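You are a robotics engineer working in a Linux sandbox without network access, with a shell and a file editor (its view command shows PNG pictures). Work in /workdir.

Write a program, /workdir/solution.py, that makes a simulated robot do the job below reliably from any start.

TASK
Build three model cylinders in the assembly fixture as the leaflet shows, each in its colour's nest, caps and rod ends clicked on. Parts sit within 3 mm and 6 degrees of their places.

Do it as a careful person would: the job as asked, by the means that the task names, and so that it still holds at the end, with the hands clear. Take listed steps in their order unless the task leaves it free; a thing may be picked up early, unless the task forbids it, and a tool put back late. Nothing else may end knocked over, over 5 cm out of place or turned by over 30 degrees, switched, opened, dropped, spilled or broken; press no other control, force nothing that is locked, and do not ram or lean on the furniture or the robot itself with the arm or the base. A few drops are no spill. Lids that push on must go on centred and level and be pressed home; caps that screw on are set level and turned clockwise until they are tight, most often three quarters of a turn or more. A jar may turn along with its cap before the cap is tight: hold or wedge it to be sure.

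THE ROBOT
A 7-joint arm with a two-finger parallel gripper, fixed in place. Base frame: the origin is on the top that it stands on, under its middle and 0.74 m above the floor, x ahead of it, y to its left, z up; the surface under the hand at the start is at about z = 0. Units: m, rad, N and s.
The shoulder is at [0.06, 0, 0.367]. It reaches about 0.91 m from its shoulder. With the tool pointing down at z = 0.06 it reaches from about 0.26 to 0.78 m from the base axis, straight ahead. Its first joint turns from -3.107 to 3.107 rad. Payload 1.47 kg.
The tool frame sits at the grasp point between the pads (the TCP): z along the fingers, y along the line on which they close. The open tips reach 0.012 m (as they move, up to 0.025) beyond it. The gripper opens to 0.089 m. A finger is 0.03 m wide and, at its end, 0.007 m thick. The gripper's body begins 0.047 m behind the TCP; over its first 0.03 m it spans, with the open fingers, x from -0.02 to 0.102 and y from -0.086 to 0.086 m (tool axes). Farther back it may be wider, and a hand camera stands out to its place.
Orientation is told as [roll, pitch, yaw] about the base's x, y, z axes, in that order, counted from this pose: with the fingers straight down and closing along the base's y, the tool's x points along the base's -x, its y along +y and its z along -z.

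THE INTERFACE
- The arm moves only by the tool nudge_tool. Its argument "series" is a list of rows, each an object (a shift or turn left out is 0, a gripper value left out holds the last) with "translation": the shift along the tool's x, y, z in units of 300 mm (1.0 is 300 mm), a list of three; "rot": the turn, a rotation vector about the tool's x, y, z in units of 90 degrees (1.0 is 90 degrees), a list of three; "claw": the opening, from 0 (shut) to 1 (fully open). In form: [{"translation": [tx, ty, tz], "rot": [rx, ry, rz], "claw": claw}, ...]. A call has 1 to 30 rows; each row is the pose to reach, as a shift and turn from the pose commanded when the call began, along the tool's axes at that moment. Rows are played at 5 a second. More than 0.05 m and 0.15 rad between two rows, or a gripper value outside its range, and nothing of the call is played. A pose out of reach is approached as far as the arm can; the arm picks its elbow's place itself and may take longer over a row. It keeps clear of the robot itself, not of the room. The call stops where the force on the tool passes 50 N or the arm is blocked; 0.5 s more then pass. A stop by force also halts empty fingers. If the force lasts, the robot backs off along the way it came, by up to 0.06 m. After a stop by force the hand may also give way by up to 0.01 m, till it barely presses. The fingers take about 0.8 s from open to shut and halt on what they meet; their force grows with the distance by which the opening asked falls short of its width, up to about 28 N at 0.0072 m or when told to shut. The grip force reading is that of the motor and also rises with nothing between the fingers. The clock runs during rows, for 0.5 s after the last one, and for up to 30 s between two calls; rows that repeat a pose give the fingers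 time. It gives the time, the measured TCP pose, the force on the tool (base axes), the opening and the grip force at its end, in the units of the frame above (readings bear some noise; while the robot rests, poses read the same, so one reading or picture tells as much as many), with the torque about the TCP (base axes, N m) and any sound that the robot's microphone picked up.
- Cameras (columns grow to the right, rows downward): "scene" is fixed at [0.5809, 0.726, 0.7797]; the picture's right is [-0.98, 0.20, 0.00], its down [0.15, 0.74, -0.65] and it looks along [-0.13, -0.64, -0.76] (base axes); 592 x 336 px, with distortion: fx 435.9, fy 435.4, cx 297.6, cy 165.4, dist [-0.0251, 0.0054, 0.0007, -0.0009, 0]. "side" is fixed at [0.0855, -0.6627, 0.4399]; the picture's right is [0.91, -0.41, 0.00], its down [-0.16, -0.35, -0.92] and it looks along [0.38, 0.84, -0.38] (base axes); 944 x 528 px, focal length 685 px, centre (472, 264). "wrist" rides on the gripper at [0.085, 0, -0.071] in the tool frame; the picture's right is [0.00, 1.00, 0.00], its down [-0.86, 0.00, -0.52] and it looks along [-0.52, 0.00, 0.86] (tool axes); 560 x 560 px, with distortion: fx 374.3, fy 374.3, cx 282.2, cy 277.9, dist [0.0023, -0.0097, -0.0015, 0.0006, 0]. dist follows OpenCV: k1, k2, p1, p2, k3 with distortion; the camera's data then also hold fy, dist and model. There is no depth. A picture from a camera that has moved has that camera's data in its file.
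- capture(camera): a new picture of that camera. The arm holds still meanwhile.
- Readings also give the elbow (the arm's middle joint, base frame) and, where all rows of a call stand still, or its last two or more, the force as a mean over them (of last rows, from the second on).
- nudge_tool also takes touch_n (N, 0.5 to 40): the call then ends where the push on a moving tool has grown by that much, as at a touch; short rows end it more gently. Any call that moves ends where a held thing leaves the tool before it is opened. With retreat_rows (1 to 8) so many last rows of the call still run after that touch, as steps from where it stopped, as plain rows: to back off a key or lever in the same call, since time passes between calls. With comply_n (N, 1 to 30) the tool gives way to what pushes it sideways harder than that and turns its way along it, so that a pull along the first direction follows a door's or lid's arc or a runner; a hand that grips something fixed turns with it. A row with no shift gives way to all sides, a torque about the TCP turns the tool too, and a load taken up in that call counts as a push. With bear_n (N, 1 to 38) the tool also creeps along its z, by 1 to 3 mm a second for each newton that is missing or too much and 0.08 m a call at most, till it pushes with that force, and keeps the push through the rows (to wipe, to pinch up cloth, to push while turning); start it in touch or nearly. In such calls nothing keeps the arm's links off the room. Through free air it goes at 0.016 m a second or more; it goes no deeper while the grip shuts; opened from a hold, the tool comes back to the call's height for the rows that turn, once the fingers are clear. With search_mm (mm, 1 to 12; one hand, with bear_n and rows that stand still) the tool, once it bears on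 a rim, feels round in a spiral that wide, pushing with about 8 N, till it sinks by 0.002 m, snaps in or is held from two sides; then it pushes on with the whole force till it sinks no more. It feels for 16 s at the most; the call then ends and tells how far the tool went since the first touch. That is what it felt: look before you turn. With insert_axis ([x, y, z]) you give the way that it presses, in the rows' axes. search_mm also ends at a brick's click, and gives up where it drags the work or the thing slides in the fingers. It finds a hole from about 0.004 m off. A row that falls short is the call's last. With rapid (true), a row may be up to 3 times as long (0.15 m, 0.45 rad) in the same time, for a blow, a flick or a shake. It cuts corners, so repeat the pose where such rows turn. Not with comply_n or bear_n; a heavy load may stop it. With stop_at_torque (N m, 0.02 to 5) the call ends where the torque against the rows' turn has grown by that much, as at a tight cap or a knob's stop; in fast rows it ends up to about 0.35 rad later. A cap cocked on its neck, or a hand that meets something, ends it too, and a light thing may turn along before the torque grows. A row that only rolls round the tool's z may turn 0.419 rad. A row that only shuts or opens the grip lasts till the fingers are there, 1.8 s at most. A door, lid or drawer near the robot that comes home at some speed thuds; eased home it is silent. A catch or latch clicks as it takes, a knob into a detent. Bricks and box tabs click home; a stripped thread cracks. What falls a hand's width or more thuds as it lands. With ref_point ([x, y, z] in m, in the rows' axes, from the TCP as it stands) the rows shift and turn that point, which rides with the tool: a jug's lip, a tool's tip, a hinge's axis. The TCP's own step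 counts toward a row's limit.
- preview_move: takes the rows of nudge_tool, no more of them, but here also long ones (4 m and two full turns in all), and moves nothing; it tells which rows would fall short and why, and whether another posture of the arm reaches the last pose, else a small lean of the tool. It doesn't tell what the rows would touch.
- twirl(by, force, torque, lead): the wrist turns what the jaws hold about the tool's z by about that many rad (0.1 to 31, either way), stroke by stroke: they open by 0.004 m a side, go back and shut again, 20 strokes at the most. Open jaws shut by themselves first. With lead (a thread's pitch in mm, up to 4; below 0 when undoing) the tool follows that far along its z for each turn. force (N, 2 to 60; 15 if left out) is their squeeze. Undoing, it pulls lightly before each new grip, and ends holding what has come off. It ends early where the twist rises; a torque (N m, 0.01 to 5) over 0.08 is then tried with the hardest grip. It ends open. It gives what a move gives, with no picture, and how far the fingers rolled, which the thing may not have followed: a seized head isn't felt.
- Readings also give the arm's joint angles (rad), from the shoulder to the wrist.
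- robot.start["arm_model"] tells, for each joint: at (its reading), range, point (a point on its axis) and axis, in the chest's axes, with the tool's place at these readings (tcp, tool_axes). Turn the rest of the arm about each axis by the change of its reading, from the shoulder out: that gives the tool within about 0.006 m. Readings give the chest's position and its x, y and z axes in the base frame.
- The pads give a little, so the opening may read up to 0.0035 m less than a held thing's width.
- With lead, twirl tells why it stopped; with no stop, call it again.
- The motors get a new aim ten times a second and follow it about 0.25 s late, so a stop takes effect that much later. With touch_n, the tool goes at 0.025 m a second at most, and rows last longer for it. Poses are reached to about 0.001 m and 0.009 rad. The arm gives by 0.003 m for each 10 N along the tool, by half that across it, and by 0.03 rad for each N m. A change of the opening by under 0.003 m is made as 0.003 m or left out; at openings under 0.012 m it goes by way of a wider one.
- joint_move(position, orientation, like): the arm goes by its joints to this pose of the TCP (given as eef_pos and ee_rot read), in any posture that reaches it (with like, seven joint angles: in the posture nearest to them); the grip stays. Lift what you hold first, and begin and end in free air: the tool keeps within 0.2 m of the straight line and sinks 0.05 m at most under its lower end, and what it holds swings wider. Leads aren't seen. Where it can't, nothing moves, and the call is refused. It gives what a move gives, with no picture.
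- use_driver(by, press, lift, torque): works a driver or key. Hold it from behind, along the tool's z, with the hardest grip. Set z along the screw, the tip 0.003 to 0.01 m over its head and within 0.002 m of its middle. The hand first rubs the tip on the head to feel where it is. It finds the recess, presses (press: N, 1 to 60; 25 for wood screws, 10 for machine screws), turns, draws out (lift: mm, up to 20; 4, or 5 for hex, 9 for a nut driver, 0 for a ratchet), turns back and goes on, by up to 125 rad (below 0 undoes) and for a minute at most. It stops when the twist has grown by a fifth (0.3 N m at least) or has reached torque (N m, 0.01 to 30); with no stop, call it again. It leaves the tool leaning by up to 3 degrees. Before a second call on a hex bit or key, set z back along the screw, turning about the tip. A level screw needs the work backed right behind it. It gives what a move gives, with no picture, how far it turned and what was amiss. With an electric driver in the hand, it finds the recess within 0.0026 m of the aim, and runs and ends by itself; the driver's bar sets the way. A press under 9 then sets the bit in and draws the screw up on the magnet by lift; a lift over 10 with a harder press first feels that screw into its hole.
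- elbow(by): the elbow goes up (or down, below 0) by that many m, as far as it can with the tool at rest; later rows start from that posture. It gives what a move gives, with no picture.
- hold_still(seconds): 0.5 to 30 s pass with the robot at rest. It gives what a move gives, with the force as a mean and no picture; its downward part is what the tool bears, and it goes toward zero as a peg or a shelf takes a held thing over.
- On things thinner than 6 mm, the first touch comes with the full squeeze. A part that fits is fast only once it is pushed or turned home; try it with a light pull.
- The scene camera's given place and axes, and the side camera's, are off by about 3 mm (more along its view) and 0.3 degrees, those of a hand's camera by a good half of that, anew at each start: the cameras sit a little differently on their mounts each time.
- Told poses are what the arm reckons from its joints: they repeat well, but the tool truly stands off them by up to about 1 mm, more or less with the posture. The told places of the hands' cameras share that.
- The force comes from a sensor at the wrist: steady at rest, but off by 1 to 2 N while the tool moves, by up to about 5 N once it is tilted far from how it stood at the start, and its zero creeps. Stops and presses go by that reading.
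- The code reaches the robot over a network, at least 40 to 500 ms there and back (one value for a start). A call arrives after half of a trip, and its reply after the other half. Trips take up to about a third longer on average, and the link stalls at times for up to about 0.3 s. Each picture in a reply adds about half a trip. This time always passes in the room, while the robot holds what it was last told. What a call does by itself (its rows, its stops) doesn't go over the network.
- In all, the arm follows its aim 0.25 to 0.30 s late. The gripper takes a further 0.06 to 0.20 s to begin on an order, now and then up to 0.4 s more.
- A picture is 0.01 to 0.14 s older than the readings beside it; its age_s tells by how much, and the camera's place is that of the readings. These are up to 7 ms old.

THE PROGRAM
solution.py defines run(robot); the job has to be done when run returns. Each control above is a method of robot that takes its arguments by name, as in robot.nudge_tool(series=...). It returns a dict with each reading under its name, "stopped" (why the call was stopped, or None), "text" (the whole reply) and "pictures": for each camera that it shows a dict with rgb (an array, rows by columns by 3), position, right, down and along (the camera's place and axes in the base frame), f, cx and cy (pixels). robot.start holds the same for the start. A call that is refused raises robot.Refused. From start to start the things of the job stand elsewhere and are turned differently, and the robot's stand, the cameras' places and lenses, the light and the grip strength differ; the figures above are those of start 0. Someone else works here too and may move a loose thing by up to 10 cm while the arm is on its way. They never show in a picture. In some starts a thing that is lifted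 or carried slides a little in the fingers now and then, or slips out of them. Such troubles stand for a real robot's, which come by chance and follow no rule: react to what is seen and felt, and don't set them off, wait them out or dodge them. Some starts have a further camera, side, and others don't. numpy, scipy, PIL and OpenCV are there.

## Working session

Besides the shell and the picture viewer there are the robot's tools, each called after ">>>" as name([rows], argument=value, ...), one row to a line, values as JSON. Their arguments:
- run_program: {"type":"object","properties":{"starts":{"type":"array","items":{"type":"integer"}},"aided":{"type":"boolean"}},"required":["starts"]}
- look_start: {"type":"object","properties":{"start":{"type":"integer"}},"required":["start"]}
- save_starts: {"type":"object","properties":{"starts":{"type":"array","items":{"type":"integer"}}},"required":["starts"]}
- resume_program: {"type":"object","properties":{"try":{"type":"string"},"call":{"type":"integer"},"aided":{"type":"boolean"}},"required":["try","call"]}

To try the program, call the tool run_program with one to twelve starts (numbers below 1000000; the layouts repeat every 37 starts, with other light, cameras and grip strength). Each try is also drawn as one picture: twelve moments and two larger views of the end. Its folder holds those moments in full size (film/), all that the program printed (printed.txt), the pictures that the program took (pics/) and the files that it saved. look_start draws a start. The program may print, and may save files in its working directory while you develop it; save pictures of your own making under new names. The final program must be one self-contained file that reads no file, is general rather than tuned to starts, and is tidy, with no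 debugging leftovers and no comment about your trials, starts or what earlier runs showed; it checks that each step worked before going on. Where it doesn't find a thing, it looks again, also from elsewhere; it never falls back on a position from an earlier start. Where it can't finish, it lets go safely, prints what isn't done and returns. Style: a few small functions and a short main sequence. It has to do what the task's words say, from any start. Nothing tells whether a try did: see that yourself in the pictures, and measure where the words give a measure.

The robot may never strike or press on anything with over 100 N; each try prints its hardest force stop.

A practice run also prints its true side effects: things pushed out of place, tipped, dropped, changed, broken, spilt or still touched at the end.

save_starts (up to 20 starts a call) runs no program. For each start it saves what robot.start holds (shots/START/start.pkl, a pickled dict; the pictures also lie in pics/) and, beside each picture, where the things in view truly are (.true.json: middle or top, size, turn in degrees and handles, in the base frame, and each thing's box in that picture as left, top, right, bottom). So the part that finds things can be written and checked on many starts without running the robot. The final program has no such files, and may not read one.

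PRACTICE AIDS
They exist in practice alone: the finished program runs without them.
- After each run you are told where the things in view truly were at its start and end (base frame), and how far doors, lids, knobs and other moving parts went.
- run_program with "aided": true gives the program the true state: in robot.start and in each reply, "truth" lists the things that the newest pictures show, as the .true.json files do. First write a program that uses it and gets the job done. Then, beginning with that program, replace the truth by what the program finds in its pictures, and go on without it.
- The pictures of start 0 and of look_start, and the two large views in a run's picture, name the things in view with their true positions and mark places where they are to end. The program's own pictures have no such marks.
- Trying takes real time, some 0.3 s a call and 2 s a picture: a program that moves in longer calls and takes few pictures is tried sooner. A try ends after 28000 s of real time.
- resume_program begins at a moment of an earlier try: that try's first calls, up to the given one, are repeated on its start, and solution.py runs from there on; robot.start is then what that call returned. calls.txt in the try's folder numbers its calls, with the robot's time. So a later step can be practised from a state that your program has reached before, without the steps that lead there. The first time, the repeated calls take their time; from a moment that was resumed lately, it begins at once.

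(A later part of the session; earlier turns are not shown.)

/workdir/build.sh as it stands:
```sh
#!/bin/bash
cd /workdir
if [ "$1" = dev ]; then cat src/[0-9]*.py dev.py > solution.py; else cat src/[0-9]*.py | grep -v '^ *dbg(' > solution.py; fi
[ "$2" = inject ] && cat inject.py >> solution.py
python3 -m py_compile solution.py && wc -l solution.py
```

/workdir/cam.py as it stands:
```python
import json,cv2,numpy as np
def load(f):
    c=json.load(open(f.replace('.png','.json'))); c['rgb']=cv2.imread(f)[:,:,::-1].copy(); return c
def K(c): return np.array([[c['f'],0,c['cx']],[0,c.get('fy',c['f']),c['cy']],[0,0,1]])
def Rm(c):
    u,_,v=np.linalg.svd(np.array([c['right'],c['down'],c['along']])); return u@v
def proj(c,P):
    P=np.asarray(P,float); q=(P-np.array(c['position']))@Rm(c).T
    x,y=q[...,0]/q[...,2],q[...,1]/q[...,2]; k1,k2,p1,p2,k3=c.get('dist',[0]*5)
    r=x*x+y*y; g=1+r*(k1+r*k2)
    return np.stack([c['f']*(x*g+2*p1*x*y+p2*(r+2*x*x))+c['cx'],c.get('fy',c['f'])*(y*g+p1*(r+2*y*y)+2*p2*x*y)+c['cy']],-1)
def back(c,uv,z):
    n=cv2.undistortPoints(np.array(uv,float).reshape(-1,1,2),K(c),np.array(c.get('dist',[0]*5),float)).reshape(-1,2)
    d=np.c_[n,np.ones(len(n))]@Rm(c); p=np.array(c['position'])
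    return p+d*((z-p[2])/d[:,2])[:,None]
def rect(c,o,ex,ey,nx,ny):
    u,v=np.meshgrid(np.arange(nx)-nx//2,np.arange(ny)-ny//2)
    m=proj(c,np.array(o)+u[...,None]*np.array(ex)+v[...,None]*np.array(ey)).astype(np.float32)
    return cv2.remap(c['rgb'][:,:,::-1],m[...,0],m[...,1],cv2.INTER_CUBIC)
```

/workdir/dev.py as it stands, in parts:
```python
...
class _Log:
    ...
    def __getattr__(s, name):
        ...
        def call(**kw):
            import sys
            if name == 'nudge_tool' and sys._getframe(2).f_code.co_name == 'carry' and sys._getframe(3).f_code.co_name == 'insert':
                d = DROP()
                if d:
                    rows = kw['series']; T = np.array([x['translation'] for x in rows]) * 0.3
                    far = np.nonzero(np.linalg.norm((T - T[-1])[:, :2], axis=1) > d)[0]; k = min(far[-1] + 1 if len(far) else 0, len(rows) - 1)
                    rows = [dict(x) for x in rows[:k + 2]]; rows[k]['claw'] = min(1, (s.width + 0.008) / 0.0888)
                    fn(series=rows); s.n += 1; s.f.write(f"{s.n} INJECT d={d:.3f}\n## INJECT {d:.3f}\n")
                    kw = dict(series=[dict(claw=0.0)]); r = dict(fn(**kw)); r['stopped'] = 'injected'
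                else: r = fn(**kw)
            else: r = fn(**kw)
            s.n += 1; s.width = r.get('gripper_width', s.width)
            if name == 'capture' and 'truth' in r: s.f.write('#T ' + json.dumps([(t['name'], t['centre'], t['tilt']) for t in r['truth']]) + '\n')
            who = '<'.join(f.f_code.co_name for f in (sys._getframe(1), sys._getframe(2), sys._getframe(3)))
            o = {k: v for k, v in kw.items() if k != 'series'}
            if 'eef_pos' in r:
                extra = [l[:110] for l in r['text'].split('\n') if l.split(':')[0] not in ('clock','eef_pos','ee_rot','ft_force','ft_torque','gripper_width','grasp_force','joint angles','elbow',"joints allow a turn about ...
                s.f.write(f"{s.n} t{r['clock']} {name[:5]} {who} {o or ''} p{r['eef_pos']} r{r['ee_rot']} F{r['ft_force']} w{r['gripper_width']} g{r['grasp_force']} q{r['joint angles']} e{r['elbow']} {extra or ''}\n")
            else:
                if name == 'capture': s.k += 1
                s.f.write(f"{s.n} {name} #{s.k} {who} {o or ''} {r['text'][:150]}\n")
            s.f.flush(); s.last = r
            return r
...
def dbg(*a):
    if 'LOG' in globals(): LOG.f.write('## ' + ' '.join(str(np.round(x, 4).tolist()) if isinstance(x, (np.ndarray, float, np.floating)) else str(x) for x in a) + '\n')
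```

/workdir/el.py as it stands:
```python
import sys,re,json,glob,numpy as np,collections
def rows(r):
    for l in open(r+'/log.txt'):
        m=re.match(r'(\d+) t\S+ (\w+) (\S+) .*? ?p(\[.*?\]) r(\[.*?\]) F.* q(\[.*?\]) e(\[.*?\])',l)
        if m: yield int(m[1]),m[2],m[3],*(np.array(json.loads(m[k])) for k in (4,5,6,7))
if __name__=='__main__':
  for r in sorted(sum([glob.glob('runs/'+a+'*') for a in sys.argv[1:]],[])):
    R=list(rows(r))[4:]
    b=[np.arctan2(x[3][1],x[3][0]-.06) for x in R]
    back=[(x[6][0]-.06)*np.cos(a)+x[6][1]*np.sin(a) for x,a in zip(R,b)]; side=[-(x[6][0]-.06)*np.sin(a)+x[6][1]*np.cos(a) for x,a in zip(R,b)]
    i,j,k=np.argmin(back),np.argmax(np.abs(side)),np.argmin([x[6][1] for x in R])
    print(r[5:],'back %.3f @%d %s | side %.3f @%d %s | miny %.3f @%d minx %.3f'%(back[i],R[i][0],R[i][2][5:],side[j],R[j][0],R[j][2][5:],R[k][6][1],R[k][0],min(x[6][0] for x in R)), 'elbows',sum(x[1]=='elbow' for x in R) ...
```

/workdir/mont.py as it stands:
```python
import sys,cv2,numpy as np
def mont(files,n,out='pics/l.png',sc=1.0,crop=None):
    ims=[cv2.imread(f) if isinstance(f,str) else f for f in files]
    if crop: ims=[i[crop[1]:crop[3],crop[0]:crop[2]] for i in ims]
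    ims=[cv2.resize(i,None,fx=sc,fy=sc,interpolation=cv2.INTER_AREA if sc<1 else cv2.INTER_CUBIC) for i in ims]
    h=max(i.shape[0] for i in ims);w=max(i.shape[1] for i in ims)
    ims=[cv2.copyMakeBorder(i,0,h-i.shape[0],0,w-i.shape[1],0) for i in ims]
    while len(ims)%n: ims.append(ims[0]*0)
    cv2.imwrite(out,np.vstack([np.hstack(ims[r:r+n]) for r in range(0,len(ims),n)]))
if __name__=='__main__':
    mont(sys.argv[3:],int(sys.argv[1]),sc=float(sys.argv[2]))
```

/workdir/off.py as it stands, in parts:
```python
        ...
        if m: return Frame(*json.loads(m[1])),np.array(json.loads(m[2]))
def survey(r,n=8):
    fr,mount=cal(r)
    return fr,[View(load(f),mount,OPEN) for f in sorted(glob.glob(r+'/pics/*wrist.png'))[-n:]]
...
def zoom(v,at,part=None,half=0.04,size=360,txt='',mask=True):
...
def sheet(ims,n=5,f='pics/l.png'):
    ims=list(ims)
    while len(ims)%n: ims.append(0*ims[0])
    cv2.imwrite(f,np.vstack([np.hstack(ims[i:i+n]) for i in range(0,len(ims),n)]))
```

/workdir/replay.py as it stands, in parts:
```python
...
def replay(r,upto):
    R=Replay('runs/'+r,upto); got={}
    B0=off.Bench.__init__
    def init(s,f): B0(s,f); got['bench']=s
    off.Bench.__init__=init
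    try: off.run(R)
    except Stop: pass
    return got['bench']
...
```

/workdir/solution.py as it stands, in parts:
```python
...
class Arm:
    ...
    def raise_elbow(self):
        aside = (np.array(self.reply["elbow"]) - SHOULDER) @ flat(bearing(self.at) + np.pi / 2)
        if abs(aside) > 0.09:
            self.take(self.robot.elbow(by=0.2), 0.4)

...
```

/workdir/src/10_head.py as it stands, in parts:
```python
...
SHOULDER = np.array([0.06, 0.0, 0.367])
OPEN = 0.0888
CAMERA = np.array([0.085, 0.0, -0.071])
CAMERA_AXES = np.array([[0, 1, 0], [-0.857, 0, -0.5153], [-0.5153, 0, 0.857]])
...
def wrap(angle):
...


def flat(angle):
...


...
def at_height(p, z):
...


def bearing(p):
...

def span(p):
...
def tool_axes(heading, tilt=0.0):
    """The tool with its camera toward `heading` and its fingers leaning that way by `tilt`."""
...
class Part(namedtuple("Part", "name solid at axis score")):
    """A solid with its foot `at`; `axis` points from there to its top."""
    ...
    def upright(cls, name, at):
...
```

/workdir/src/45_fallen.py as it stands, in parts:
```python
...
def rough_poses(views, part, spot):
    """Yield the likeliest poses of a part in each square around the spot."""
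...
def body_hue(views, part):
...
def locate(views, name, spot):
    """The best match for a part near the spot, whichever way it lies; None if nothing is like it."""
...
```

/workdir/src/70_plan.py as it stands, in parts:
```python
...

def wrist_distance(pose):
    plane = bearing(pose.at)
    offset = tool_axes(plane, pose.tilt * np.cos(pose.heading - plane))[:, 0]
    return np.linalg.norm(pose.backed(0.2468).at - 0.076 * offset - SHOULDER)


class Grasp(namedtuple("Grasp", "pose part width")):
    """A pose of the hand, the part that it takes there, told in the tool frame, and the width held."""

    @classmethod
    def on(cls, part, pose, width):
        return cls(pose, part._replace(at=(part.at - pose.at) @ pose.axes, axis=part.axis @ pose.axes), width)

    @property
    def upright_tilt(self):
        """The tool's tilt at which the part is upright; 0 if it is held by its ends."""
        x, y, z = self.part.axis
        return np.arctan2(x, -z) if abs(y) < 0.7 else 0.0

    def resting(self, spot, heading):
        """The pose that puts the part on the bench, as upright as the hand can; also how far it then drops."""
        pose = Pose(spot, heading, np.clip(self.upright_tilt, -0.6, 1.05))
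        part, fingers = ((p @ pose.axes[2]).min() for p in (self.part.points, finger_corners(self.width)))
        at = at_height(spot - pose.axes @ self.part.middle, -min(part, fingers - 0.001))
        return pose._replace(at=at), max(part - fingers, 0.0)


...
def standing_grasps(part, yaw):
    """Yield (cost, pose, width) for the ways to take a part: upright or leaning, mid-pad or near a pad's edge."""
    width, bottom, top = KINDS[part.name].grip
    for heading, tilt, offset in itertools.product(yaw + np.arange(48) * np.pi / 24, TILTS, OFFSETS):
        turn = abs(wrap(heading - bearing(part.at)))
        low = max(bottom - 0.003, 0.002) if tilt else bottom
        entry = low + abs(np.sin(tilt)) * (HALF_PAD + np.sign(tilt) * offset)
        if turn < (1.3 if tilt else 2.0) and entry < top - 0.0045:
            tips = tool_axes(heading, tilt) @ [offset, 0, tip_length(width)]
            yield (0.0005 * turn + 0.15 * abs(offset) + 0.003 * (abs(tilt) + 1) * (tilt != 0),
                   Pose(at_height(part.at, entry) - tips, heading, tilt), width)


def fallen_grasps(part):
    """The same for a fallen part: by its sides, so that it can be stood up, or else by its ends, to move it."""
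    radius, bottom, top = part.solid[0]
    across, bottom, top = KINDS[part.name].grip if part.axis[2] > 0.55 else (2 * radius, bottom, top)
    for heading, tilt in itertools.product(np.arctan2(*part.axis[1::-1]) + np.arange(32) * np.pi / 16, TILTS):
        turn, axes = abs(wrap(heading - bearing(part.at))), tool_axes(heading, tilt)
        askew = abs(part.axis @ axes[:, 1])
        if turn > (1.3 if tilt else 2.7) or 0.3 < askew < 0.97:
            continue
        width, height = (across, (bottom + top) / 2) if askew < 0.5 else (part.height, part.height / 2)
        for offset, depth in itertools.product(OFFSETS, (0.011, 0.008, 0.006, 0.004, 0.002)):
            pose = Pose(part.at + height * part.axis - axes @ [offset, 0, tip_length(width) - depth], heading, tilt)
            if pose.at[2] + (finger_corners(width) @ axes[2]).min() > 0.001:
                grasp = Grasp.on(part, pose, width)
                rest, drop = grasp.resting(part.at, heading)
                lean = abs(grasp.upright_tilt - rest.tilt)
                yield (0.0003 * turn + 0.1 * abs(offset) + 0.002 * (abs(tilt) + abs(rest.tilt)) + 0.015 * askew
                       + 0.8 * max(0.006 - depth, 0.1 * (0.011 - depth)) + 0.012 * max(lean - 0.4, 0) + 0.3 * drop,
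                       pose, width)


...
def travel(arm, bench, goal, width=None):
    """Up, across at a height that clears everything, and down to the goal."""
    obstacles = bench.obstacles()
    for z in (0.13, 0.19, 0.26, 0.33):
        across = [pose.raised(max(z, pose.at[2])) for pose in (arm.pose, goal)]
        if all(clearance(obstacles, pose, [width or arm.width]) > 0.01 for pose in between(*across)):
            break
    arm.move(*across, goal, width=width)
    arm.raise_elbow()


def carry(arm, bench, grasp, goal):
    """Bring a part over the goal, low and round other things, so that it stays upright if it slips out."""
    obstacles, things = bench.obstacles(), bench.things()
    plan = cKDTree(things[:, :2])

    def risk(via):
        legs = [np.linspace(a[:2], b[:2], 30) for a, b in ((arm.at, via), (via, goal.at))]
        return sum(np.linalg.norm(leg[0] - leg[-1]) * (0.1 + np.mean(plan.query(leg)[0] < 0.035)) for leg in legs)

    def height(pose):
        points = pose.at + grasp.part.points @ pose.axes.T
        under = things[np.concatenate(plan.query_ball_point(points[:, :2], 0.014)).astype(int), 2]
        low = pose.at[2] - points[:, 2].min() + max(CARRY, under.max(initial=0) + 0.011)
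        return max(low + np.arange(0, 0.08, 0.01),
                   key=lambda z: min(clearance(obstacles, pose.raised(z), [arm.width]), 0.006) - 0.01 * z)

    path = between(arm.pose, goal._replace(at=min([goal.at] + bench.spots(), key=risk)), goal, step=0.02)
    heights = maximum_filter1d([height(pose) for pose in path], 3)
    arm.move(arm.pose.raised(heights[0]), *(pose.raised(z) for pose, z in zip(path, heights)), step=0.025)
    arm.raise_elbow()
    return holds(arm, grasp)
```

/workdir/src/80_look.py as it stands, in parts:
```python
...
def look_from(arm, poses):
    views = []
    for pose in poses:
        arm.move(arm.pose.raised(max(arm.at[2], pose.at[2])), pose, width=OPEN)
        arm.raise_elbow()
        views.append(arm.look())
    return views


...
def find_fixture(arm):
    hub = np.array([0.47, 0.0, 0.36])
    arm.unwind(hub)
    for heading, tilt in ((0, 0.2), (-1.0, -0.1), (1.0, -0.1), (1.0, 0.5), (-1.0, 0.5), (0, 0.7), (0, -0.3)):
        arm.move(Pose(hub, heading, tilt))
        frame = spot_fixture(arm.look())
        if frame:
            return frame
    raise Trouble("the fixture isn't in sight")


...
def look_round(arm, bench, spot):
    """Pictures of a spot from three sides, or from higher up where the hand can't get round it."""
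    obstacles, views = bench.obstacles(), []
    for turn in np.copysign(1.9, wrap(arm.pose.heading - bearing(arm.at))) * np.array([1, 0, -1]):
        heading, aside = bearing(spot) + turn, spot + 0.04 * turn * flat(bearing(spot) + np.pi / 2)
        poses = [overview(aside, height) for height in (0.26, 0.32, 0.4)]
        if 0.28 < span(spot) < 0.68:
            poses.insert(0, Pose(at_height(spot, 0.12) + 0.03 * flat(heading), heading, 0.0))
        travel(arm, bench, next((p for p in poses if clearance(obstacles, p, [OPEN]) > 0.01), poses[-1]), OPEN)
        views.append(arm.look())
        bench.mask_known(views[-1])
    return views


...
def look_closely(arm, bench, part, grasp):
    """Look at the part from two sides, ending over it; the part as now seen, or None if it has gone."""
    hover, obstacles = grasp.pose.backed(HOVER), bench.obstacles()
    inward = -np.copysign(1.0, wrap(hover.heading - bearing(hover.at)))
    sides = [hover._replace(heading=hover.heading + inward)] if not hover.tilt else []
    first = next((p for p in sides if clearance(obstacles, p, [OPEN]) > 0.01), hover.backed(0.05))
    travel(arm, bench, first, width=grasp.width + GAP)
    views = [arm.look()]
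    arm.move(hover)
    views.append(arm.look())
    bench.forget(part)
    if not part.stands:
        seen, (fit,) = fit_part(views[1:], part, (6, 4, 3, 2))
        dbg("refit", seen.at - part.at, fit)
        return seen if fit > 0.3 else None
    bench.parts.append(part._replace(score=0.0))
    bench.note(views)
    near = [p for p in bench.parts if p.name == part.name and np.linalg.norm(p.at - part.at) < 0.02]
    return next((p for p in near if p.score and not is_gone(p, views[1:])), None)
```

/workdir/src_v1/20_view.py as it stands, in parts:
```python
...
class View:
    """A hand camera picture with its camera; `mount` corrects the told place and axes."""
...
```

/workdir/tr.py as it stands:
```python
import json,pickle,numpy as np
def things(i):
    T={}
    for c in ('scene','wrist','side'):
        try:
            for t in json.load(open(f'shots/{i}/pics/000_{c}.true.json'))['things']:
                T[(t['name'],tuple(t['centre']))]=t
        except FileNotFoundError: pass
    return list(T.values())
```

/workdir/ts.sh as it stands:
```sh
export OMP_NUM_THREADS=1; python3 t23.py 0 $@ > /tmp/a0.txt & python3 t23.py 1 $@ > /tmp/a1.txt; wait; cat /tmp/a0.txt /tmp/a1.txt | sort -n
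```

View /workdir/start0/pics/000_scene.png

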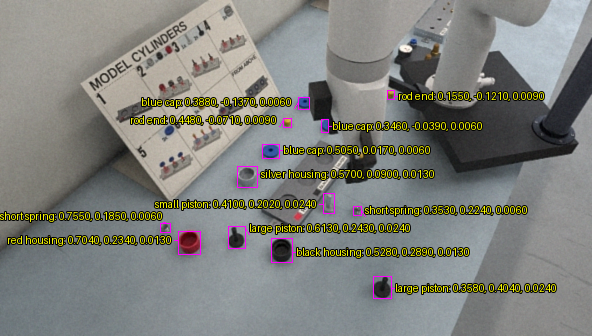

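```bash
cd /workdir; sed -i 's/^def survey(r,n=8):/def run_survey(r,n=8):/' off.py; grep -ln 'survey(' t*.py; sed -i 's/\bsurvey(/run_survey(/' t7.py; export OMP_NUM_THREADS=1; time python3 replay.py 025_start5 268; python3 ev.py 025_start5 200 300; cat t18.py | head -40; cat t23.py
```

```text
t5.py
t6.py
t7.py
t8.py
t9.py
rod end [0.387 0.198 0.   ] [0. 0. 1.] 0.66
spring [0.599 0.186 0.   ] [0. 0. 1.] 0.62
cap [0.557 0.092 0.   ] [0. 0. 1.] 0.9
spring [0.734 0.299 0.   ] [0. 0. 1.] 0.51
large piston [0.465 0.062 0.   ] [0. 0. 1.] 0.49
rod end [0.507 0.119 0.   ] [0. 0. 1.] 0.27
cap [0.213 0.142 0.   ] [0. 0. 1.] 0.63
cap [ 0.389 -0.044  0.   ] [0. 0. 1.] 0.89
rod end [ 0.482 -0.012  0.   ] [0. 0. 1.] 0.84
spring [ 0.319 -0.053  0.   ] [0. 0. 1.] 0.6
spring [ 0.105 -0.18   0.   ] [0. 0. 1.] 0.33
   205 found [([0.4627,0.2875,0.0235],0,0.62)] true [([0.463,0.288,0.024],0)] next []
   217 seated 0.7476
217 STEP 1 small piston
   223 found [([0.4467,0.1016,0.031],87,0.25)] true [([0.585,0.352,0.024],0)] next [(62, 0.2)]
   229 found [([0.492,0.2187,0.0311],35,0.22)] true [([0.585,0.352,0.024],0)] next [(121, 0.21)]
   236 found [([0.5646,0.0996,0.0469],134,0.19)] true [([0.585,0.352,0.024],0)] next [(131, 0.18)]
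   242 found [([0.368,0.139,0.0328],59,0.2)] true [([0.585,0.352,0.024],0)] next [(98, 0.2)]
   250 found [([0.5847,0.3519,0.024],0,0.51)] true [([0.585,0.352,0.024],0)] next [(0, 0.35)]
   260 seated 0.13079999387264252
   262 seated 0.2839
   268 found [([0.4485,0.1048,0.0341],78,0.21)] true [([0.485,0.153,0.039],36)] next [(34, 0.2)]
   274 found [([0.4922,0.2184,0.0306],33,0.21)] true [([0.485,0.153,0.039],36)] next [(117, 0.2)]
   281 found [([0.5728,0.1054,0.0442],130,0.17)] true [([0.485,0.153,0.039],36)] next [(129, 0.15)]
   287 found [([0.4059,0.1039,0.0423],120,0.22)] true [([0.485,0.153,0.039],36)] next [(0, 0.2)]
   294 found [([0.5649,0.2538,0.024],0,0.23)] true [([0.485,0.153,0.039],36)] next [(0, 0.22)]
   300 found [([0.3809,0.2076,0.0186],140,0.24)] true [([0.485,0.153,0.039],36)] next [(42, 0.17)]
from t16 import *
import time,pickle,os
import off
ALL=[]
def bench_of(r):
    f='/tmp/b_'+r.split('/')[1]+'.pk'
    fr,mount=cal(r)
    if not os.path.exists(f):
        C=calls(r); ks=[k for k in C if 'survey' in C[k][0]][:8]
        V=[view(r,k) for k in ks]; B=Bench(fr); B.leaflet=fit_leaflet(V,fr); B.note(V)
        pickle.dump((tuple(B.leaflet),[tuple(p) for p in B.parts]),open(f,'wb'))
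    l,P=pickle.load(open(f,'rb')); B=Bench(fr); B.leaflet=Frame(*l); B.parts=[Part(*p) for p in P]; return B
if __name__=='__main__':
    r='runs/'+sys.argv[1]; ims=[]; B=bench_of(r)
    got={}
    off.dbg=lambda tag,f=None,*a: got.update(f=f)
    for k,(name,here,ns,T) in enumerate(cases(r)):
        if len(sys.argv)>2 and str(k) not in sys.argv[2:]: continue
        V=[view(r,n) for n in ns][:3] if 0 else [view(r,n) for n in ns]
        t0=time.time(); p=locate(V,name,here)
        tr=[(t[1],t[2]) for t in T or [] if name in t[0] and np.linalg.norm(np.array(t[1])-here)[()]<0.2]
        print(k,name,'%.1fs'%(time.time()-t0),tr)
        seen=[]
        for q in sorted(got['f'],key=lambda q:-q.score):
            if len(seen)<3 and not any(np.linalg.norm(q.middle-s.middle)<0.003 and q.axis@s.axis>0.9 for s in seen):
                seen.append(q); print('    ',q.middle.round(3),round(np.degrees(np.arccos(q.axis[2]))),round(q.score,2))
        if p: ims+=[zoom(v,p.middle,p,half=0.032,size=200,txt=f'{k}',mask=False) for v in (V[0],V[-1])]
    sheet(ims,6,f'pics/l{sys.argv[1][:3]}.png')
from ds import *
C=dataset(); part=int(sys.argv[1]); sel=sys.argv[2:]
got={}; off.dbg=lambda tag,f=None,*a: got.update({tag:f})
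for i,c in enumerate(C):
    if (part<2 and i%2!=part) or (sel and str(i) not in sel and c['name'].split()[-1] not in sel): continue
    V,tr,B=prepare(c); t0=time.time(); locate(V,c['name'],c['spot']); F=got['located']
    def cls(x):
        near=[t for t in tr if np.linalg.norm(t[0]-x[0])<0.005]
        return 'OK' if any(abs(t[1]-x[1])<20 or c['name']=='spring' and abs(180-t[1]-x[1])<20 for t in near) else 'near' if near else 'FP'
    best={k:max([x[2] for x in F if cls(x)==k],default=0) for k in ('OK','near','FP')}
    print('%2d %s %d %-14s'%(i,c['run'][2:3]+c['run'][9:],c['ns'][0],c['name']),[(round(t[0][2]*1000),t[1]) for t in tr],'OK %.2f near %.2f FP %.2f'%tuple(best.values()),'BAD' if tr and best['OK']<=max(best['near'],best['FP']) else '')
real	2m4.208s
user	2m5.366s
sys	0m2.242s
```

```bash
cd /workdir; export OMP_NUM_THREADS=1; cat > t25.py <<'E'
from replay import *
import pickle
got=[]
L0=off.locate
def loc(views,name,spot):
    p=L0(views,name,spot); got.append((views,name,spot,p)); return p
off.locate=loc
B=replay('025_start5',269)
V,name,spot,p=got[-1]
print(name,spot,p.middle,p.score)
for b in B.built: print([(q.name,q.at.round(3)) for q in b])
sheet([zoom(v,[0.485,0.153,0.039],half=0.08,size=400) for v in V],3)
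pickle.dump(([v.__dict__ for v in V],name,spot),open('/tmp/v25.pk','wb'))
E
python3 t25.py; grep -n -E '^(25[0-9]|26[0-9]) ' runs/025_start5/log.txt | cut -c1-200 | head -30
```

```text
small piston [0.4751 0.1605 0.    ] [0.44846101 0.10475671 0.03405239] 0.2125397736268195
[('red housing', array([0.529, 0.213, 0.009])), ('large piston', array([0.529, 0.213, 0.013]))]
[('black housing', array([0.476, 0.16 , 0.009]))]
[('silver housing', array([0.423, 0.107, 0.009]))]
416:250 capture #87 look<look_round<search {'camera': 'wrist'} taken
419:251 t595.5 nudge move<travel<look_closely  p[0.5846, 0.3524, 0.1278] r[0.0, -0.002, 2.796] F[-0.4, 0.4, 0.0] w0.022 g0.1 q[0.89, 0.834, -0.398, 1.471, 0.374, 0.913, 0.726] e[0.2329, 0.1811, 0.5279
421:252 capture #88 look<look_closely<pick {'camera': 'wrist'} taken
422:253 t598.1 nudge move<look_closely<pick  p[0.5843, 0.3516, 0.128] r[0.0, 0.0, -2.485] F[-0.5, 0.2, 0.0] w0.022 g0.1 q[0.737, 0.796, -0.19, 1.487, 0.176, 0.876, -0.168] e[0.248, 0.157, 0.535] 
424:254 capture #89 look<look_closely<pick {'camera': 'wrist'} taken
426:255 t603.4 nudge move<pick<bring {'touch_n': 6} p[0.5852, 0.3516, 0.0531] r[0.0, 0.0, -2.487] F[-0.3, 0.2, -0.2] w0.022 g0.0 q[0.737, 0.946, -0.188, 1.457, 0.222, 0.759, -0.192] e[0.265, 0.173, 0.
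427:256 t604.7 nudge grip<pick<bring  p[0.5852, 0.3516, 0.0531] r[0.0, 0.0, -2.487] F[-0.6, 0.3, -0.1] w0.01 g27.9 q[0.737, 0.946, -0.188, 1.457, 0.222, 0.759, -0.192] e[0.265, 0.173, 0.497] 
428:257 t605.9 nudge move<pick<bring  p[0.5847, 0.3521, 0.0797] r[0.0, 0.0, -2.487] F[-0.6, 0.2, -0.3] w0.01 g27.9 q[0.742, 0.89, -0.194, 1.475, 0.211, 0.798, -0.185] e[0.2591, 0.168, 0.511] 
429:258 INJECT d=0.011
431:259 t612.3 nudge move<carry<insert  p[0.4751, 0.1605, 0.0967] r[0.0, -0.002, 2.353] F[-0.5, 0.2, -0.1] w0.0 g22.8 q[0.967, 0.443, -0.557, 2.314, 0.497, 0.496, 0.799] e[0.1769, 0.1211, 0.613] 
433:260 capture #90 look<is_seated<build_in {'camera': 'wrist'} taken
435:261 t614.7 nudge move<is_seated<build_in  p[0.4764, 0.1602, 0.1099] r[0.002, 0.0, 3.051] F[-0.7, 0.2, -0.2] w0.05 g0.1 q[0.871, 0.38, -0.476, 2.323, 0.358, 0.504, 0.199] e[0.1759, 0.1009, 0.6219] 
437:262 capture #91 look<is_seated<build_in {'camera': 'wrist'} taken
440:263 t618.5 nudge move<travel<look_round  p[0.4758, 0.1301, 0.1202] r[-0.003, 0.0, 1.609] F[-0.3, 0.2, 0.1] w0.0888 g0.1 q[1.107, 0.4, -0.766, 2.354, 0.538, 0.553, 1.447] e[0.159, 0.1169, 0.622] 
442:264 capture #92 look<look_round<search {'camera': 'wrist'} taken
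443:265 t623.2 nudge move<travel<look_round  p[0.5033, 0.1719, 0.1201] r[0.002, 0.002, -2.775] F[-0.7, 0.3, 0.2] w0.0888 g0.1 q[0.768, 0.407, -0.387, 2.218, 0.281, 0.56, -0.197] e[0.189, 0.0969, 0.617
445:266 capture #93 look<look_round<search {'camera': 'wrist'} taken
446:267 t627.8 nudge move<travel<look_round  p[0.456, 0.1835, 0.1203] r[0.002, 0.0, -0.871] F[-0.5, 0.2, 0.0] w0.0888 g0.0 q[0.524, 0.284, -0.086, 2.374, 0.051, 0.483, -1.873] e[0.1771, 0.062, 0.6339]
448:268 capture #94 look<look_round<search {'camera': 'wrist'} taken
451:269 t636.0 nudge move<travel<look_round  p[0.4492, 0.1896, 0.1199] r[0.0, 0.0, -0.853] F[-0.5, 0.2, 0.1] w0.0888 g0.0 q[0.531, 0.276, -0.073, 2.386, 0.044, 0.48, -1.868] e[0.1741, 0.063, 0.6349] 
```

View /workdir/pics/l.png

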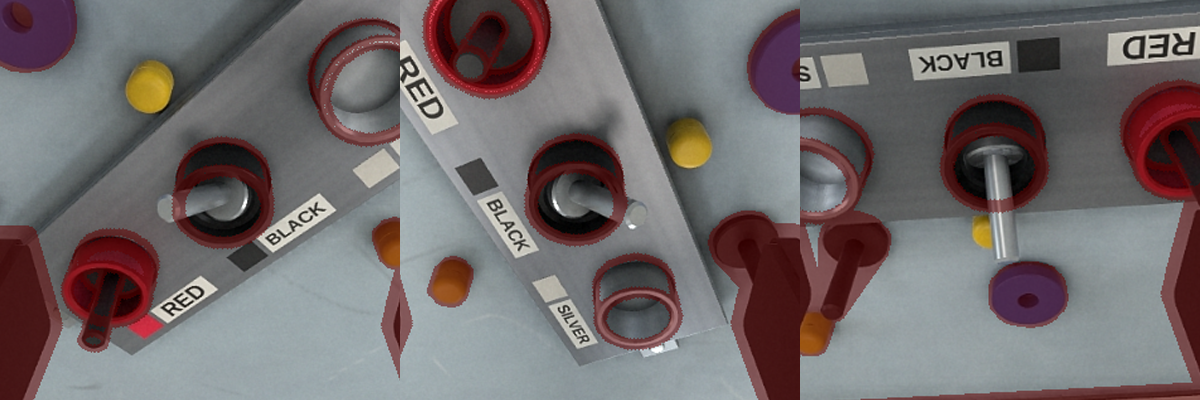

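```bash
cd /workdir; export OMP_NUM_THREADS=1; cat > t26.py <<'E'
from off import *
import pickle,off
D,name,spot=pickle.load(open('/tmp/v25.pk','rb'))
V=[]
for d in D:
    v=View.__new__(View); v.__dict__.update(d); V.append(v)
tr=np.array([0.485,0.153,0.039])
for s in (spot,spot.round(4),spot+[0.0007,0.0004,0]):
    rough=sorted(rough_poses(V,Part.upright(name,s),s),key=lambda g:-g.score)
    print([(i,(np.linalg.norm(g.middle-tr)*1000).round(1),round(np.degrees(np.arccos(g.axis[2]))),round(float(g.score),2),body_hue(V,g)) for i,g in enumerate(rough) if np.linalg.norm(g.middle-tr)<0.012], round(float(rough[0].score),2),round(float(rough[14].score),2))
    p=locate(V,name,s); print(p.middle,p.score)
E
python3 t26.py; bash ts.sh small
```

```text
[] 0.66 0.45
[0.44846101 0.10475671 0.03405239] 0.2125397736268195
[] 0.66 0.45
[0.44846101 0.10475671 0.03405239] 0.2125397736268195
[] 0.7 0.44
[0.4489131  0.10520717 0.03400075] 0.22108872100388444
```

```bash
cd /workdir; export OMP_NUM_THREADS=1; cat > t27.py <<'E'
from el import *
from off import wrap,bearing,span,flat,Rotation,tool_axes
X=[]
for r in sorted(glob.glob('runs/023*')+glob.glob('runs/019*')+glob.glob('runs/025*')):
    R=list(rows(r))[4:]
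    S=[]
    for n,c,who,p,rot,q,e in R:
        A=Rotation.from_euler('xyz',rot).as_matrix()@tool_axes(np.pi); h=np.arctan2(A[0,1],-A[1,1]); t=np.arctan2(A[2,0],-A[2,2]); b=bearing(p)
        S.append((c,wrap(h-b),t,b,span(p),(e-[.06,0,0])@flat(b+np.pi/2),n,r,p[2]))
    for a,b in zip(S,S[1:]):
        if b[0]=='nudge': X.append((b[1]-a[1],b[3]-a[3],min(a[4],b[4]),max(abs(a[2]),abs(b[2])),b[5]-a[5],b[4]-a[4],a[5]))
        elif b[0]=='elbow' and abs(b[5])>0.03: print('elbow',r[5:],b[6],'side %.3f -> %.3f turn %.2f tilt %.2f span %.2f z %.2f'%(a[5],b[5],b[1],b[2],b[4],b[8]))
X=np.array(X)
for lo,hi in ((0,.25),(.25,.33),(.33,.42),(.42,.55),(.55,1)):
    m=(X[:,2]>lo)&(X[:,2]<hi)&(X[:,3]<0.05)
    c,*_=np.linalg.lstsq(X[m,:2],X[m,4],rcond=None); print(lo,hi,m.sum(),c.round(3),np.abs(X[m,:2]@c-X[m,4]).max().round(3))
E
python3 t27.py | tail -40
```

```text
elbow 025_start5 1148 side 0.141 -> 0.067 turn -1.83 tilt 0.00 span 0.40 z 0.12
elbow 025_start5 1151 side 0.105 -> 0.046 turn -1.83 tilt -0.00 span 0.40 z 0.12
elbow 025_start5 1160 side 0.102 -> 0.043 turn 0.00 tilt -0.00 span 0.47 z 0.12
elbow 025_start5 1165 side 0.116 -> 0.031 turn -1.84 tilt 0.01 span 0.52 z 0.12
elbow 025_start5 1177 side 0.116 -> 0.044 turn -1.85 tilt -0.00 span 0.56 z 0.12
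elbow 025_start5 1190 side 0.130 -> 0.051 turn -1.86 tilt -0.00 span 0.65 z 0.12
elbow 025_start5 1209 side 0.103 -> 0.050 turn -0.00 tilt 0.63 span 0.67 z 0.15
elbow 025_start5 1213 side 0.116 -> 0.069 turn -0.94 tilt 0.25 span 0.71 z 0.17
elbow 025_start5 1226 side 0.096 -> 0.082 turn -0.00 tilt 0.63 span 0.67 z 0.15
elbow 025_start5 1229 side 0.101 -> 0.047 turn -0.00 tilt 0.63 span 0.67 z 0.15
elbow 025_start5 1234 side 0.097 -> 0.037 turn 0.00 tilt 0.55 span 0.63 z 0.15
elbow 025_start5 1239 side 0.118 -> 0.039 turn -1.85 tilt 0.00 span 0.65 z 0.12
elbow 025_start5 1251 side 0.112 -> 0.050 turn -1.85 tilt 0.00 span 0.58 z 0.12
elbow 025_start5 1260 side 0.132 -> 0.052 turn -1.85 tilt 0.00 span 0.56 z 0.12
elbow 025_start5 1267 side 0.091 -> 0.034 turn 1.85 tilt 0.00 span 0.52 z 0.12
elbow 025_start5 1270 side 0.122 -> 0.058 turn -0.00 tilt 0.00 span 0.55 z 0.12
elbow 025_start5 1317 side -0.122 -> -0.076 turn -0.00 tilt -0.24 span 0.23 z 0.21
elbow 025_start5 1320 side -0.148 -> -0.138 turn 0.00 tilt -0.22 span 0.24 z 0.21
elbow 025_start5 1325 side -0.133 -> -0.041 turn 0.01 tilt -0.30 span 0.21 z 0.22
elbow 025_start5 1328 side -0.108 -> -0.051 turn 0.00 tilt -0.30 span 0.21 z 0.22
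elbow 025_start5 1336 side -0.132 -> -0.088 turn -0.00 tilt -0.30 span 0.21 z 0.22
elbow 025_start5 1339 side -0.103 -> -0.038 turn 0.00 tilt -0.30 span 0.21 z 0.22
elbow 025_start5 1346 side -0.212 -> -0.128 turn 0.00 tilt -0.22 span 0.24 z 0.21
elbow 025_start5 1349 side -0.146 -> -0.084 turn -0.01 tilt -0.24 span 0.23 z 0.21
elbow 025_start5 1352 side -0.090 -> -0.073 turn -0.00 tilt -0.22 span 0.24 z 0.21
elbow 025_start5 1361 side -0.093 -> -0.067 turn 1.80 tilt 0.01 span 0.29 z 0.12
elbow 025_start5 1378 side 0.137 -> 0.068 turn -1.83 tilt -0.00 span 0.40 z 0.12
elbow 025_start5 1381 side 0.105 -> 0.045 turn -1.83 tilt 0.00 span 0.40 z 0.12
elbow 025_start5 1390 side 0.100 -> 0.042 turn -0.00 tilt -0.00 span 0.47 z 0.12
elbow 025_start5 1395 side 0.115 -> 0.032 turn -1.84 tilt 0.00 span 0.52 z 0.12
elbow 025_start5 1404 side 0.114 -> 0.049 turn 0.00 tilt -0.00 span 0.60 z 0.12
elbow 025_start5 1439 side 0.104 -> 0.050 turn -0.00 tilt 0.64 span 0.67 z 0.15
elbow 025_start5 1442 side 0.099 -> 0.038 turn -0.00 tilt -0.30 span 0.21 z 0.22
elbow 025_start5 1445 side 0.103 -> 0.039 turn 0.00 tilt -0.30 span 0.21 z 0.22
elbow 025_start5 1448 side 0.105 -> 0.037 turn -0.00 tilt -0.30 span 0.21 z 0.22
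0 0.25 55 [-0.033 -0.02 ] 0.131
0.25 0.33 240 [-0.012  0.031] 0.185
0.33 0.42 666 [-0.011 -0.024] 0.143
0.42 0.55 994 [-0.02  -0.042] 0.098
0.55 1 372 [-0.021 -0.058] 0.088
```

```bash
cd /workdir; cp -r src src_v2; cat > src/60_arm.py <<'E'

# ---------------------------------------------------------------- moving

class Pose(namedtuple("Pose", "at heading tilt")):
    """Where the TCP is, which way the camera stands from it and how far the fingers lean that way."""

    @property
    def axes(self):
        return tool_axes(self.heading, self.tilt)

    @property
    def turn(self):
        """The heading, counted from straight outward."""
        return wrap(self.heading - bearing(self.at))

    @property
    def wrist(self):
        """The wrist's place, from the shoulder."""
        offset = tool_axes(bearing(self.at), self.tilt * np.cos(self.turn))[:, 0]
        return self.backed(0.2468).at - 0.076 * offset - SHOULDER

    def backed(self, distance):
        return self._replace(at=self.at - distance * self.axes[:, 2])

    def raised(self, z):
        return self._replace(at=at_height(self.at, z))

    def turned(self, turn):
        return self._replace(heading=bearing(self.at) + turn)

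    def unfolded(self):
        """Moved outward if the elbow would else lean back over the shoulder."""
        outward, (elbow_out, elbow_up) = flat(bearing(self.at)), HINDMOST_ELBOW
        least = elbow_out + np.sqrt(max(FOREARM ** 2 - (self.wrist[2] - elbow_up) ** 2, 0))
        return self._replace(at=self.at + max(least - self.wrist @ outward, 0) * outward)


def interpolate(poses, step, turn_step):
    """Poses along straight lines; the hand turns the way that keeps its last joint off the limit."""
    path = []
    for a, b in zip(poses, poses[1:]):
        first, last = (bearing(p.at) + p.turn for p in (a, b))
        count = 1 + int(max(np.linalg.norm(b.at - a.at) / step, np.hypot(last - first, b.tilt - a.tilt) / turn_step))
        path += [Pose(a.at + s * (b.at - a.at), first + s * (last - first), a.tilt + s * (b.tilt - a.tilt))
                 for s in np.arange(1, count + 1) / count]
    return path


def between(start, *goals, step=0.04, turn_step=0.125):
    """A path that is easy on the elbow: the hand turns where it leans least and keeps away from the shoulder."""
    corners = [start]
    for goal in goals:
        steep, leaning = sorted((corners[-1], goal), key=lambda pose: abs(pose.tilt))
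        corners += [steep.turned(leaning.turn), goal] if abs(steep.tilt - leaning.tilt) > 0.2 else [goal]
    return interpolate([start] + [p.unfolded() for p in interpolate(corners, step, turn_step)], step, turn_step)


class Arm:
    """Moves the tool to poses in the base frame and keeps the elbow upright."""

    def __init__(self, robot):
        self.robot, self.mount, self.snapped = robot, np.zeros(6), False
        self.at, self.axes = np.zeros(3), np.eye(3)
        self.take(robot.start)

    def take(self, reply, trust=1.0):
        """Note a reply and draw the reckoned command toward the measured pose."""
        self.reply = reply
        self.measured = np.array(reply["eef_pos"])
        axes = Rotation.from_euler("xyz", reply["ee_rot"]).as_matrix() @ tool_axes(np.pi)
        slack = Rotation.from_matrix(self.axes.T @ axes).as_rotvec()
        if reply["stopped"] or np.linalg.norm(self.measured - self.at) > 0.002 or np.linalg.norm(slack) > 0.02:
            trust = 1.0
        self.at = self.at + trust * (self.measured - self.at)
        self.axes = self.axes @ Rotation.from_rotvec(trust * slack).as_matrix()
        self.width = reply["gripper_width"]
        self.snapped |= "snap" in reply["text"]

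    @property
    def pose(self):
        heading = np.arctan2(self.axes[0, 1], -self.axes[1, 1])
        return Pose(self.at, heading, np.arctan2(self.axes[2, 0], -self.axes[2, 2]))

    def rows(self, poses):
        return [dict(translation=(self.axes.T @ (p.at - self.at) / 0.3).tolist(),
                     rot=(Rotation.from_matrix(self.axes.T @ p.axes).as_rotvec() / (np.pi / 2)).tolist())
                for p in poses]

    def reaches(self, *poses):
        return not self.robot.preview_move(series=self.rows(poses)).get("would fall short")

    def move(self, *goals, width=None, step=0.04, **options):
        """Go through the goals; False if the move was stopped or fell short."""
        poses = between(self.pose, *goals, step=step)
        while poses:
            batch, poses = poses[:28], poses[28:]
            rows = self.rows(batch if poses else batch + batch[-1:])
            if width is not None:
                rows[0]["claw"] = min(width / OPEN, 1.0)
            reply = self.robot.nudge_tool(series=rows, **options)
            self.at, self.axes = batch[-1].at, batch[-1].axes
            self.take(reply, 0.4)
            if reply["stopped"] or np.linalg.norm(self.measured - batch[-1].at) > 0.012:
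                return False
        return True

    def glide(self, *goals, width=None, step=0.04):
        """The same through free air, in stages between which the elbow is set upright."""
        path = between(self.pose, *goals, step=step)
        for stage in np.array_split(np.arange(len(path)), 1 + len(path) // 13):
            if not self.move(*(path[i] for i in stage), width=width, step=step):
                return False
            if abs((self.reply["elbow"] - SHOULDER) @ flat(bearing(self.at) + np.pi / 2)) > 0.05:
                self.straighten(self.reply["joint angles"])
        return True

    def straighten(self, joints):
        """Stay in place and take the posture like `joints` that lies in one upright plane."""
        orientation = Rotation.from_matrix(self.axes @ tool_axes(np.pi).T).as_euler("xyz")
        like = [bearing(self.at), joints[1], 0.0, joints[3], 0.0, joints[5], -self.pose.turn]
        try:
            self.take(self.robot.joint_move(position=self.at.tolist(), orientation=orientation.tolist(),
                                            like=[float(angle) for angle in like]), 0.4)
        except self.robot.Refused:
            self.take(self.robot.elbow(by=0.2), 0.4)

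    def grip(self, width):
        self.take(self.robot.nudge_tool(series=[dict(claw=min(width / OPEN, 1.0))]), 0.0)

    def bear(self, force, **options):
        self.take(self.robot.nudge_tool(series=[dict(translation=[0, 0, 0])] * 8, bear_n=force, **options))

    def unwind(self, at):
        """Go to `at` and take the upright posture, with the camera on the outer side."""
        start = self.pose
        self.move(start.raised(at[2]), Pose(at, 0.0, 0.0).turned(start.turn), width=OPEN)
        self.take(self.robot.joint_move(position=at.tolist(), orientation=[0.0, 0.0, np.pi],
                                        like=[0.0, -0.2, 0.0, 2.1, 0.0, 1.2, 0.0]))

    def look(self):
        return View(self.robot.capture(camera="wrist")["pictures"]["wrist"], self.mount, self.width)

E
python3 - <<'E'
import re
def sub(f,a,b,n=1):
    s=open(f).read(); assert s.count(a)>=1,(f,a); open(f,'w').write(s.replace(a,b) if n==0 else s.replace(a,b,n))
sub('src/10_head.py','OPEN = 0.0888\n','FOREARM = 0.3512\nHINDMOST_ELBOW = (-0.08, 0.287)\nOPEN = 0.0888\n')
f='src/70_plan.py'
s=open(f).read(); a=s.index('def wrist_distance'); b=s.index('class Grasp'); open(f,'w').write(s[:a]+s[b:])
sub(f,'wrist_distance(pose)','np.linalg.norm(pose.wrist)',0)
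sub(f,'''    arm.move(*across, goal, width=width)
    arm.raise_elbow()
''','''    return arm.glide(*across, goal, width=width)
''')
sub(f,'''    arm.move(arm.pose.raised(heights[0]), *(pose.raised(z) for pose, z in zip(path, heights)), step=0.025)
    arm.raise_elbow()
''','''    arm.glide(arm.pose.raised(heights[0]), *(pose.raised(z) for pose, z in zip(path, heights)), step=0.025)
''')
sub(f,'if turn > (1.3 if tilt else 2.7)','if turn > (0.45 if tilt else 2.7)')
sub(f,'0.003 * (abs(tilt) + 1) * (tilt != 0)','0.003 * (abs(tilt) * (1 + turn) + (tilt != 0))')
f='src/80_look.py'
sub(f,'''        arm.move(arm.pose.raised(max(arm.at[2], pose.at[2])), pose, width=OPEN)
        arm.raise_elbow()
''','''        arm.glide(arm.pose.raised(max(arm.at[2], pose.at[2])), pose, width=OPEN)
''')
sub(f,'arm.move(Pose(hub, heading, tilt))','arm.glide(Pose(hub, heading, tilt))')
sub(f,'    arm.move(hover)\n','    arm.glide(hover)\n')
sub(f,'wrap(arm.pose.heading - bearing(arm.at))','arm.pose.turn')
sub(f,'wrap(hover.heading - bearing(hover.at))','hover.turn')
sub('src/90_job.py','wrap(arm.pose.heading - bearing(arm.at))','arm.pose.turn')
sub('dev.py',"sys._getframe(2).f_code.co_name == 'carry' and sys._getframe(3).f_code.co_name == 'insert'","sys._getframe(3).f_code.co_name == 'carry' and sys._getframe(4).f_code.co_name == 'insert' and np.allclose(sys._getframe(1).f_locals['batch'][-1].at, sys._getframe(2).f_locals['path'][-1].at)")
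sub('dev.py',"who = '<'.join(f.f_code.co_name for f in (sys._getframe(1), sys._getframe(2), sys._getframe(3)))","f = sys._getframe(1); W = []\n            while f and len(W) < 5: W.append(f.f_code.co_name); f = f.f_back\n            who = '<'.join([w for w in W if w != 'glide'][:3])")
E
grep -n "raise_elbow\|wrist_distance" src/*.py; ./build.sh dev; cat >> solution.py <<'E'
def _run(robot):
    arm=Arm(robot); arm.unwind(np.array([0.47,0,0.36]))
    P=lambda s,b,z,turn,tilt: Pose(at_height(SHOULDER+s*flat(b),z),b+turn,tilt)
    for p in [P(.3,0,.13,1.9,0),P(.3,.6,.13,-1.9,0),P(.22,.3,.19,0,0),P(.2,-.5,.2,0,-.3),P(.2,.9,.2,0,-.3),P(.6,.5,.13,2.6,0),P(.7,.2,.15,0,.85),P(.3,0,.13,-2,0),P(.17,0,.14,1.2,-.45),P(.17,0.3,.14,-1.2,-.45),P(.45,.3,.13,1.3,.45),P(.3,.3,.13,.45,.85),P(.3,.3,.13,-.45,-.6),P(.5,0,.13,0,0)]:
        dbg("GOAL",p.at,p.turn,p.tilt); dbg(arm.glide(p))
E
```

```text
1198 solution.py
```

>>> run_program(starts=[10])

```text
start 10: the program ran to its end; ended at 104 s after 40 calls; force stops 0; side effects: none; picture: runs/026_start10/film.png
truly, at the start (base frame, m): red housing middle [0.672, 0.099, 0.013], turned 159.0 degrees; large piston middle [0.614, 0.45, 0.024], turned -30.0 degrees; short spring middle [0.331, -0.119, 0.006], turned -107.0 degrees; black housing middle [0.729, 0.238, 0.013], turned -1.0 degrees; small piston middle [0.871, 0.22, 0.024], turned -36.0 degrees; short spring middle [0.671, 0.281, 0.006], turned 174.0 degrees; silver housing middle [0.554, 0.335, 0.013], turned 63.0 degrees; large piston middle [0.523, 0.403, 0.024], turned 124.0 degrees; short spring middle [0.545, 0.016, 0.006], turned -89.0 degrees; blue cap middle [0.351, 0.227, 0.006], turned -97.0 degrees; rod end middle [0.423, 0.197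, 0.009], turned -94.0 degrees; blue cap middle [0.457, -0.05, 0.006], turned -85.0 degrees; rod end middle [0.293, 0.034, 0.009], turned 41.0 degrees; blue cap middle [0.418, -0.121, 0.006], turned -177.0 degrees; rod end middle [0.5, 0.04, 0.009], turned 14.0 degrees
truly, at the end (base frame, m): red housing middle [0.672, 0.099, 0.013], turned 159.0 degrees; large piston middle [0.614, 0.45, 0.024], turned -30.0 degrees; short spring middle [0.331, -0.119, 0.006], turned -107.0 degrees; black housing middle [0.729, 0.238, 0.013], turned -1.0 degrees; small piston middle [0.871, 0.22, 0.024], turned -36.0 degrees; short spring middle [0.671, 0.281, 0.006], turned 174.0 degrees; silver housing middle [0.554, 0.335, 0.013], turned 63.0 degrees; large piston middle [0.523, 0.403, 0.024], turned 124.0 degrees; short spring middle [0.545, 0.016, 0.006], turned -89.0 degrees; blue cap middle [0.351, 0.227, 0.006], turned -97.0 degrees; rod end middle [0.423, 0.197, 0.009], turned -94.0 degrees; blue cap middle [0.457, -0.05, 0.006], turned -85.0 degrees; rod end middle [0.293, 0.034, 0.009], turned 41.0 degrees; blue cap middle [0.418, -0.121, 0.006], turned -177.0 degrees; rod end middle [0.5, 0.04, 0.009], turned 14.0 degrees; leaflet middle [0.732, -0.096, 0.133], turned -135.0 degrees
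```

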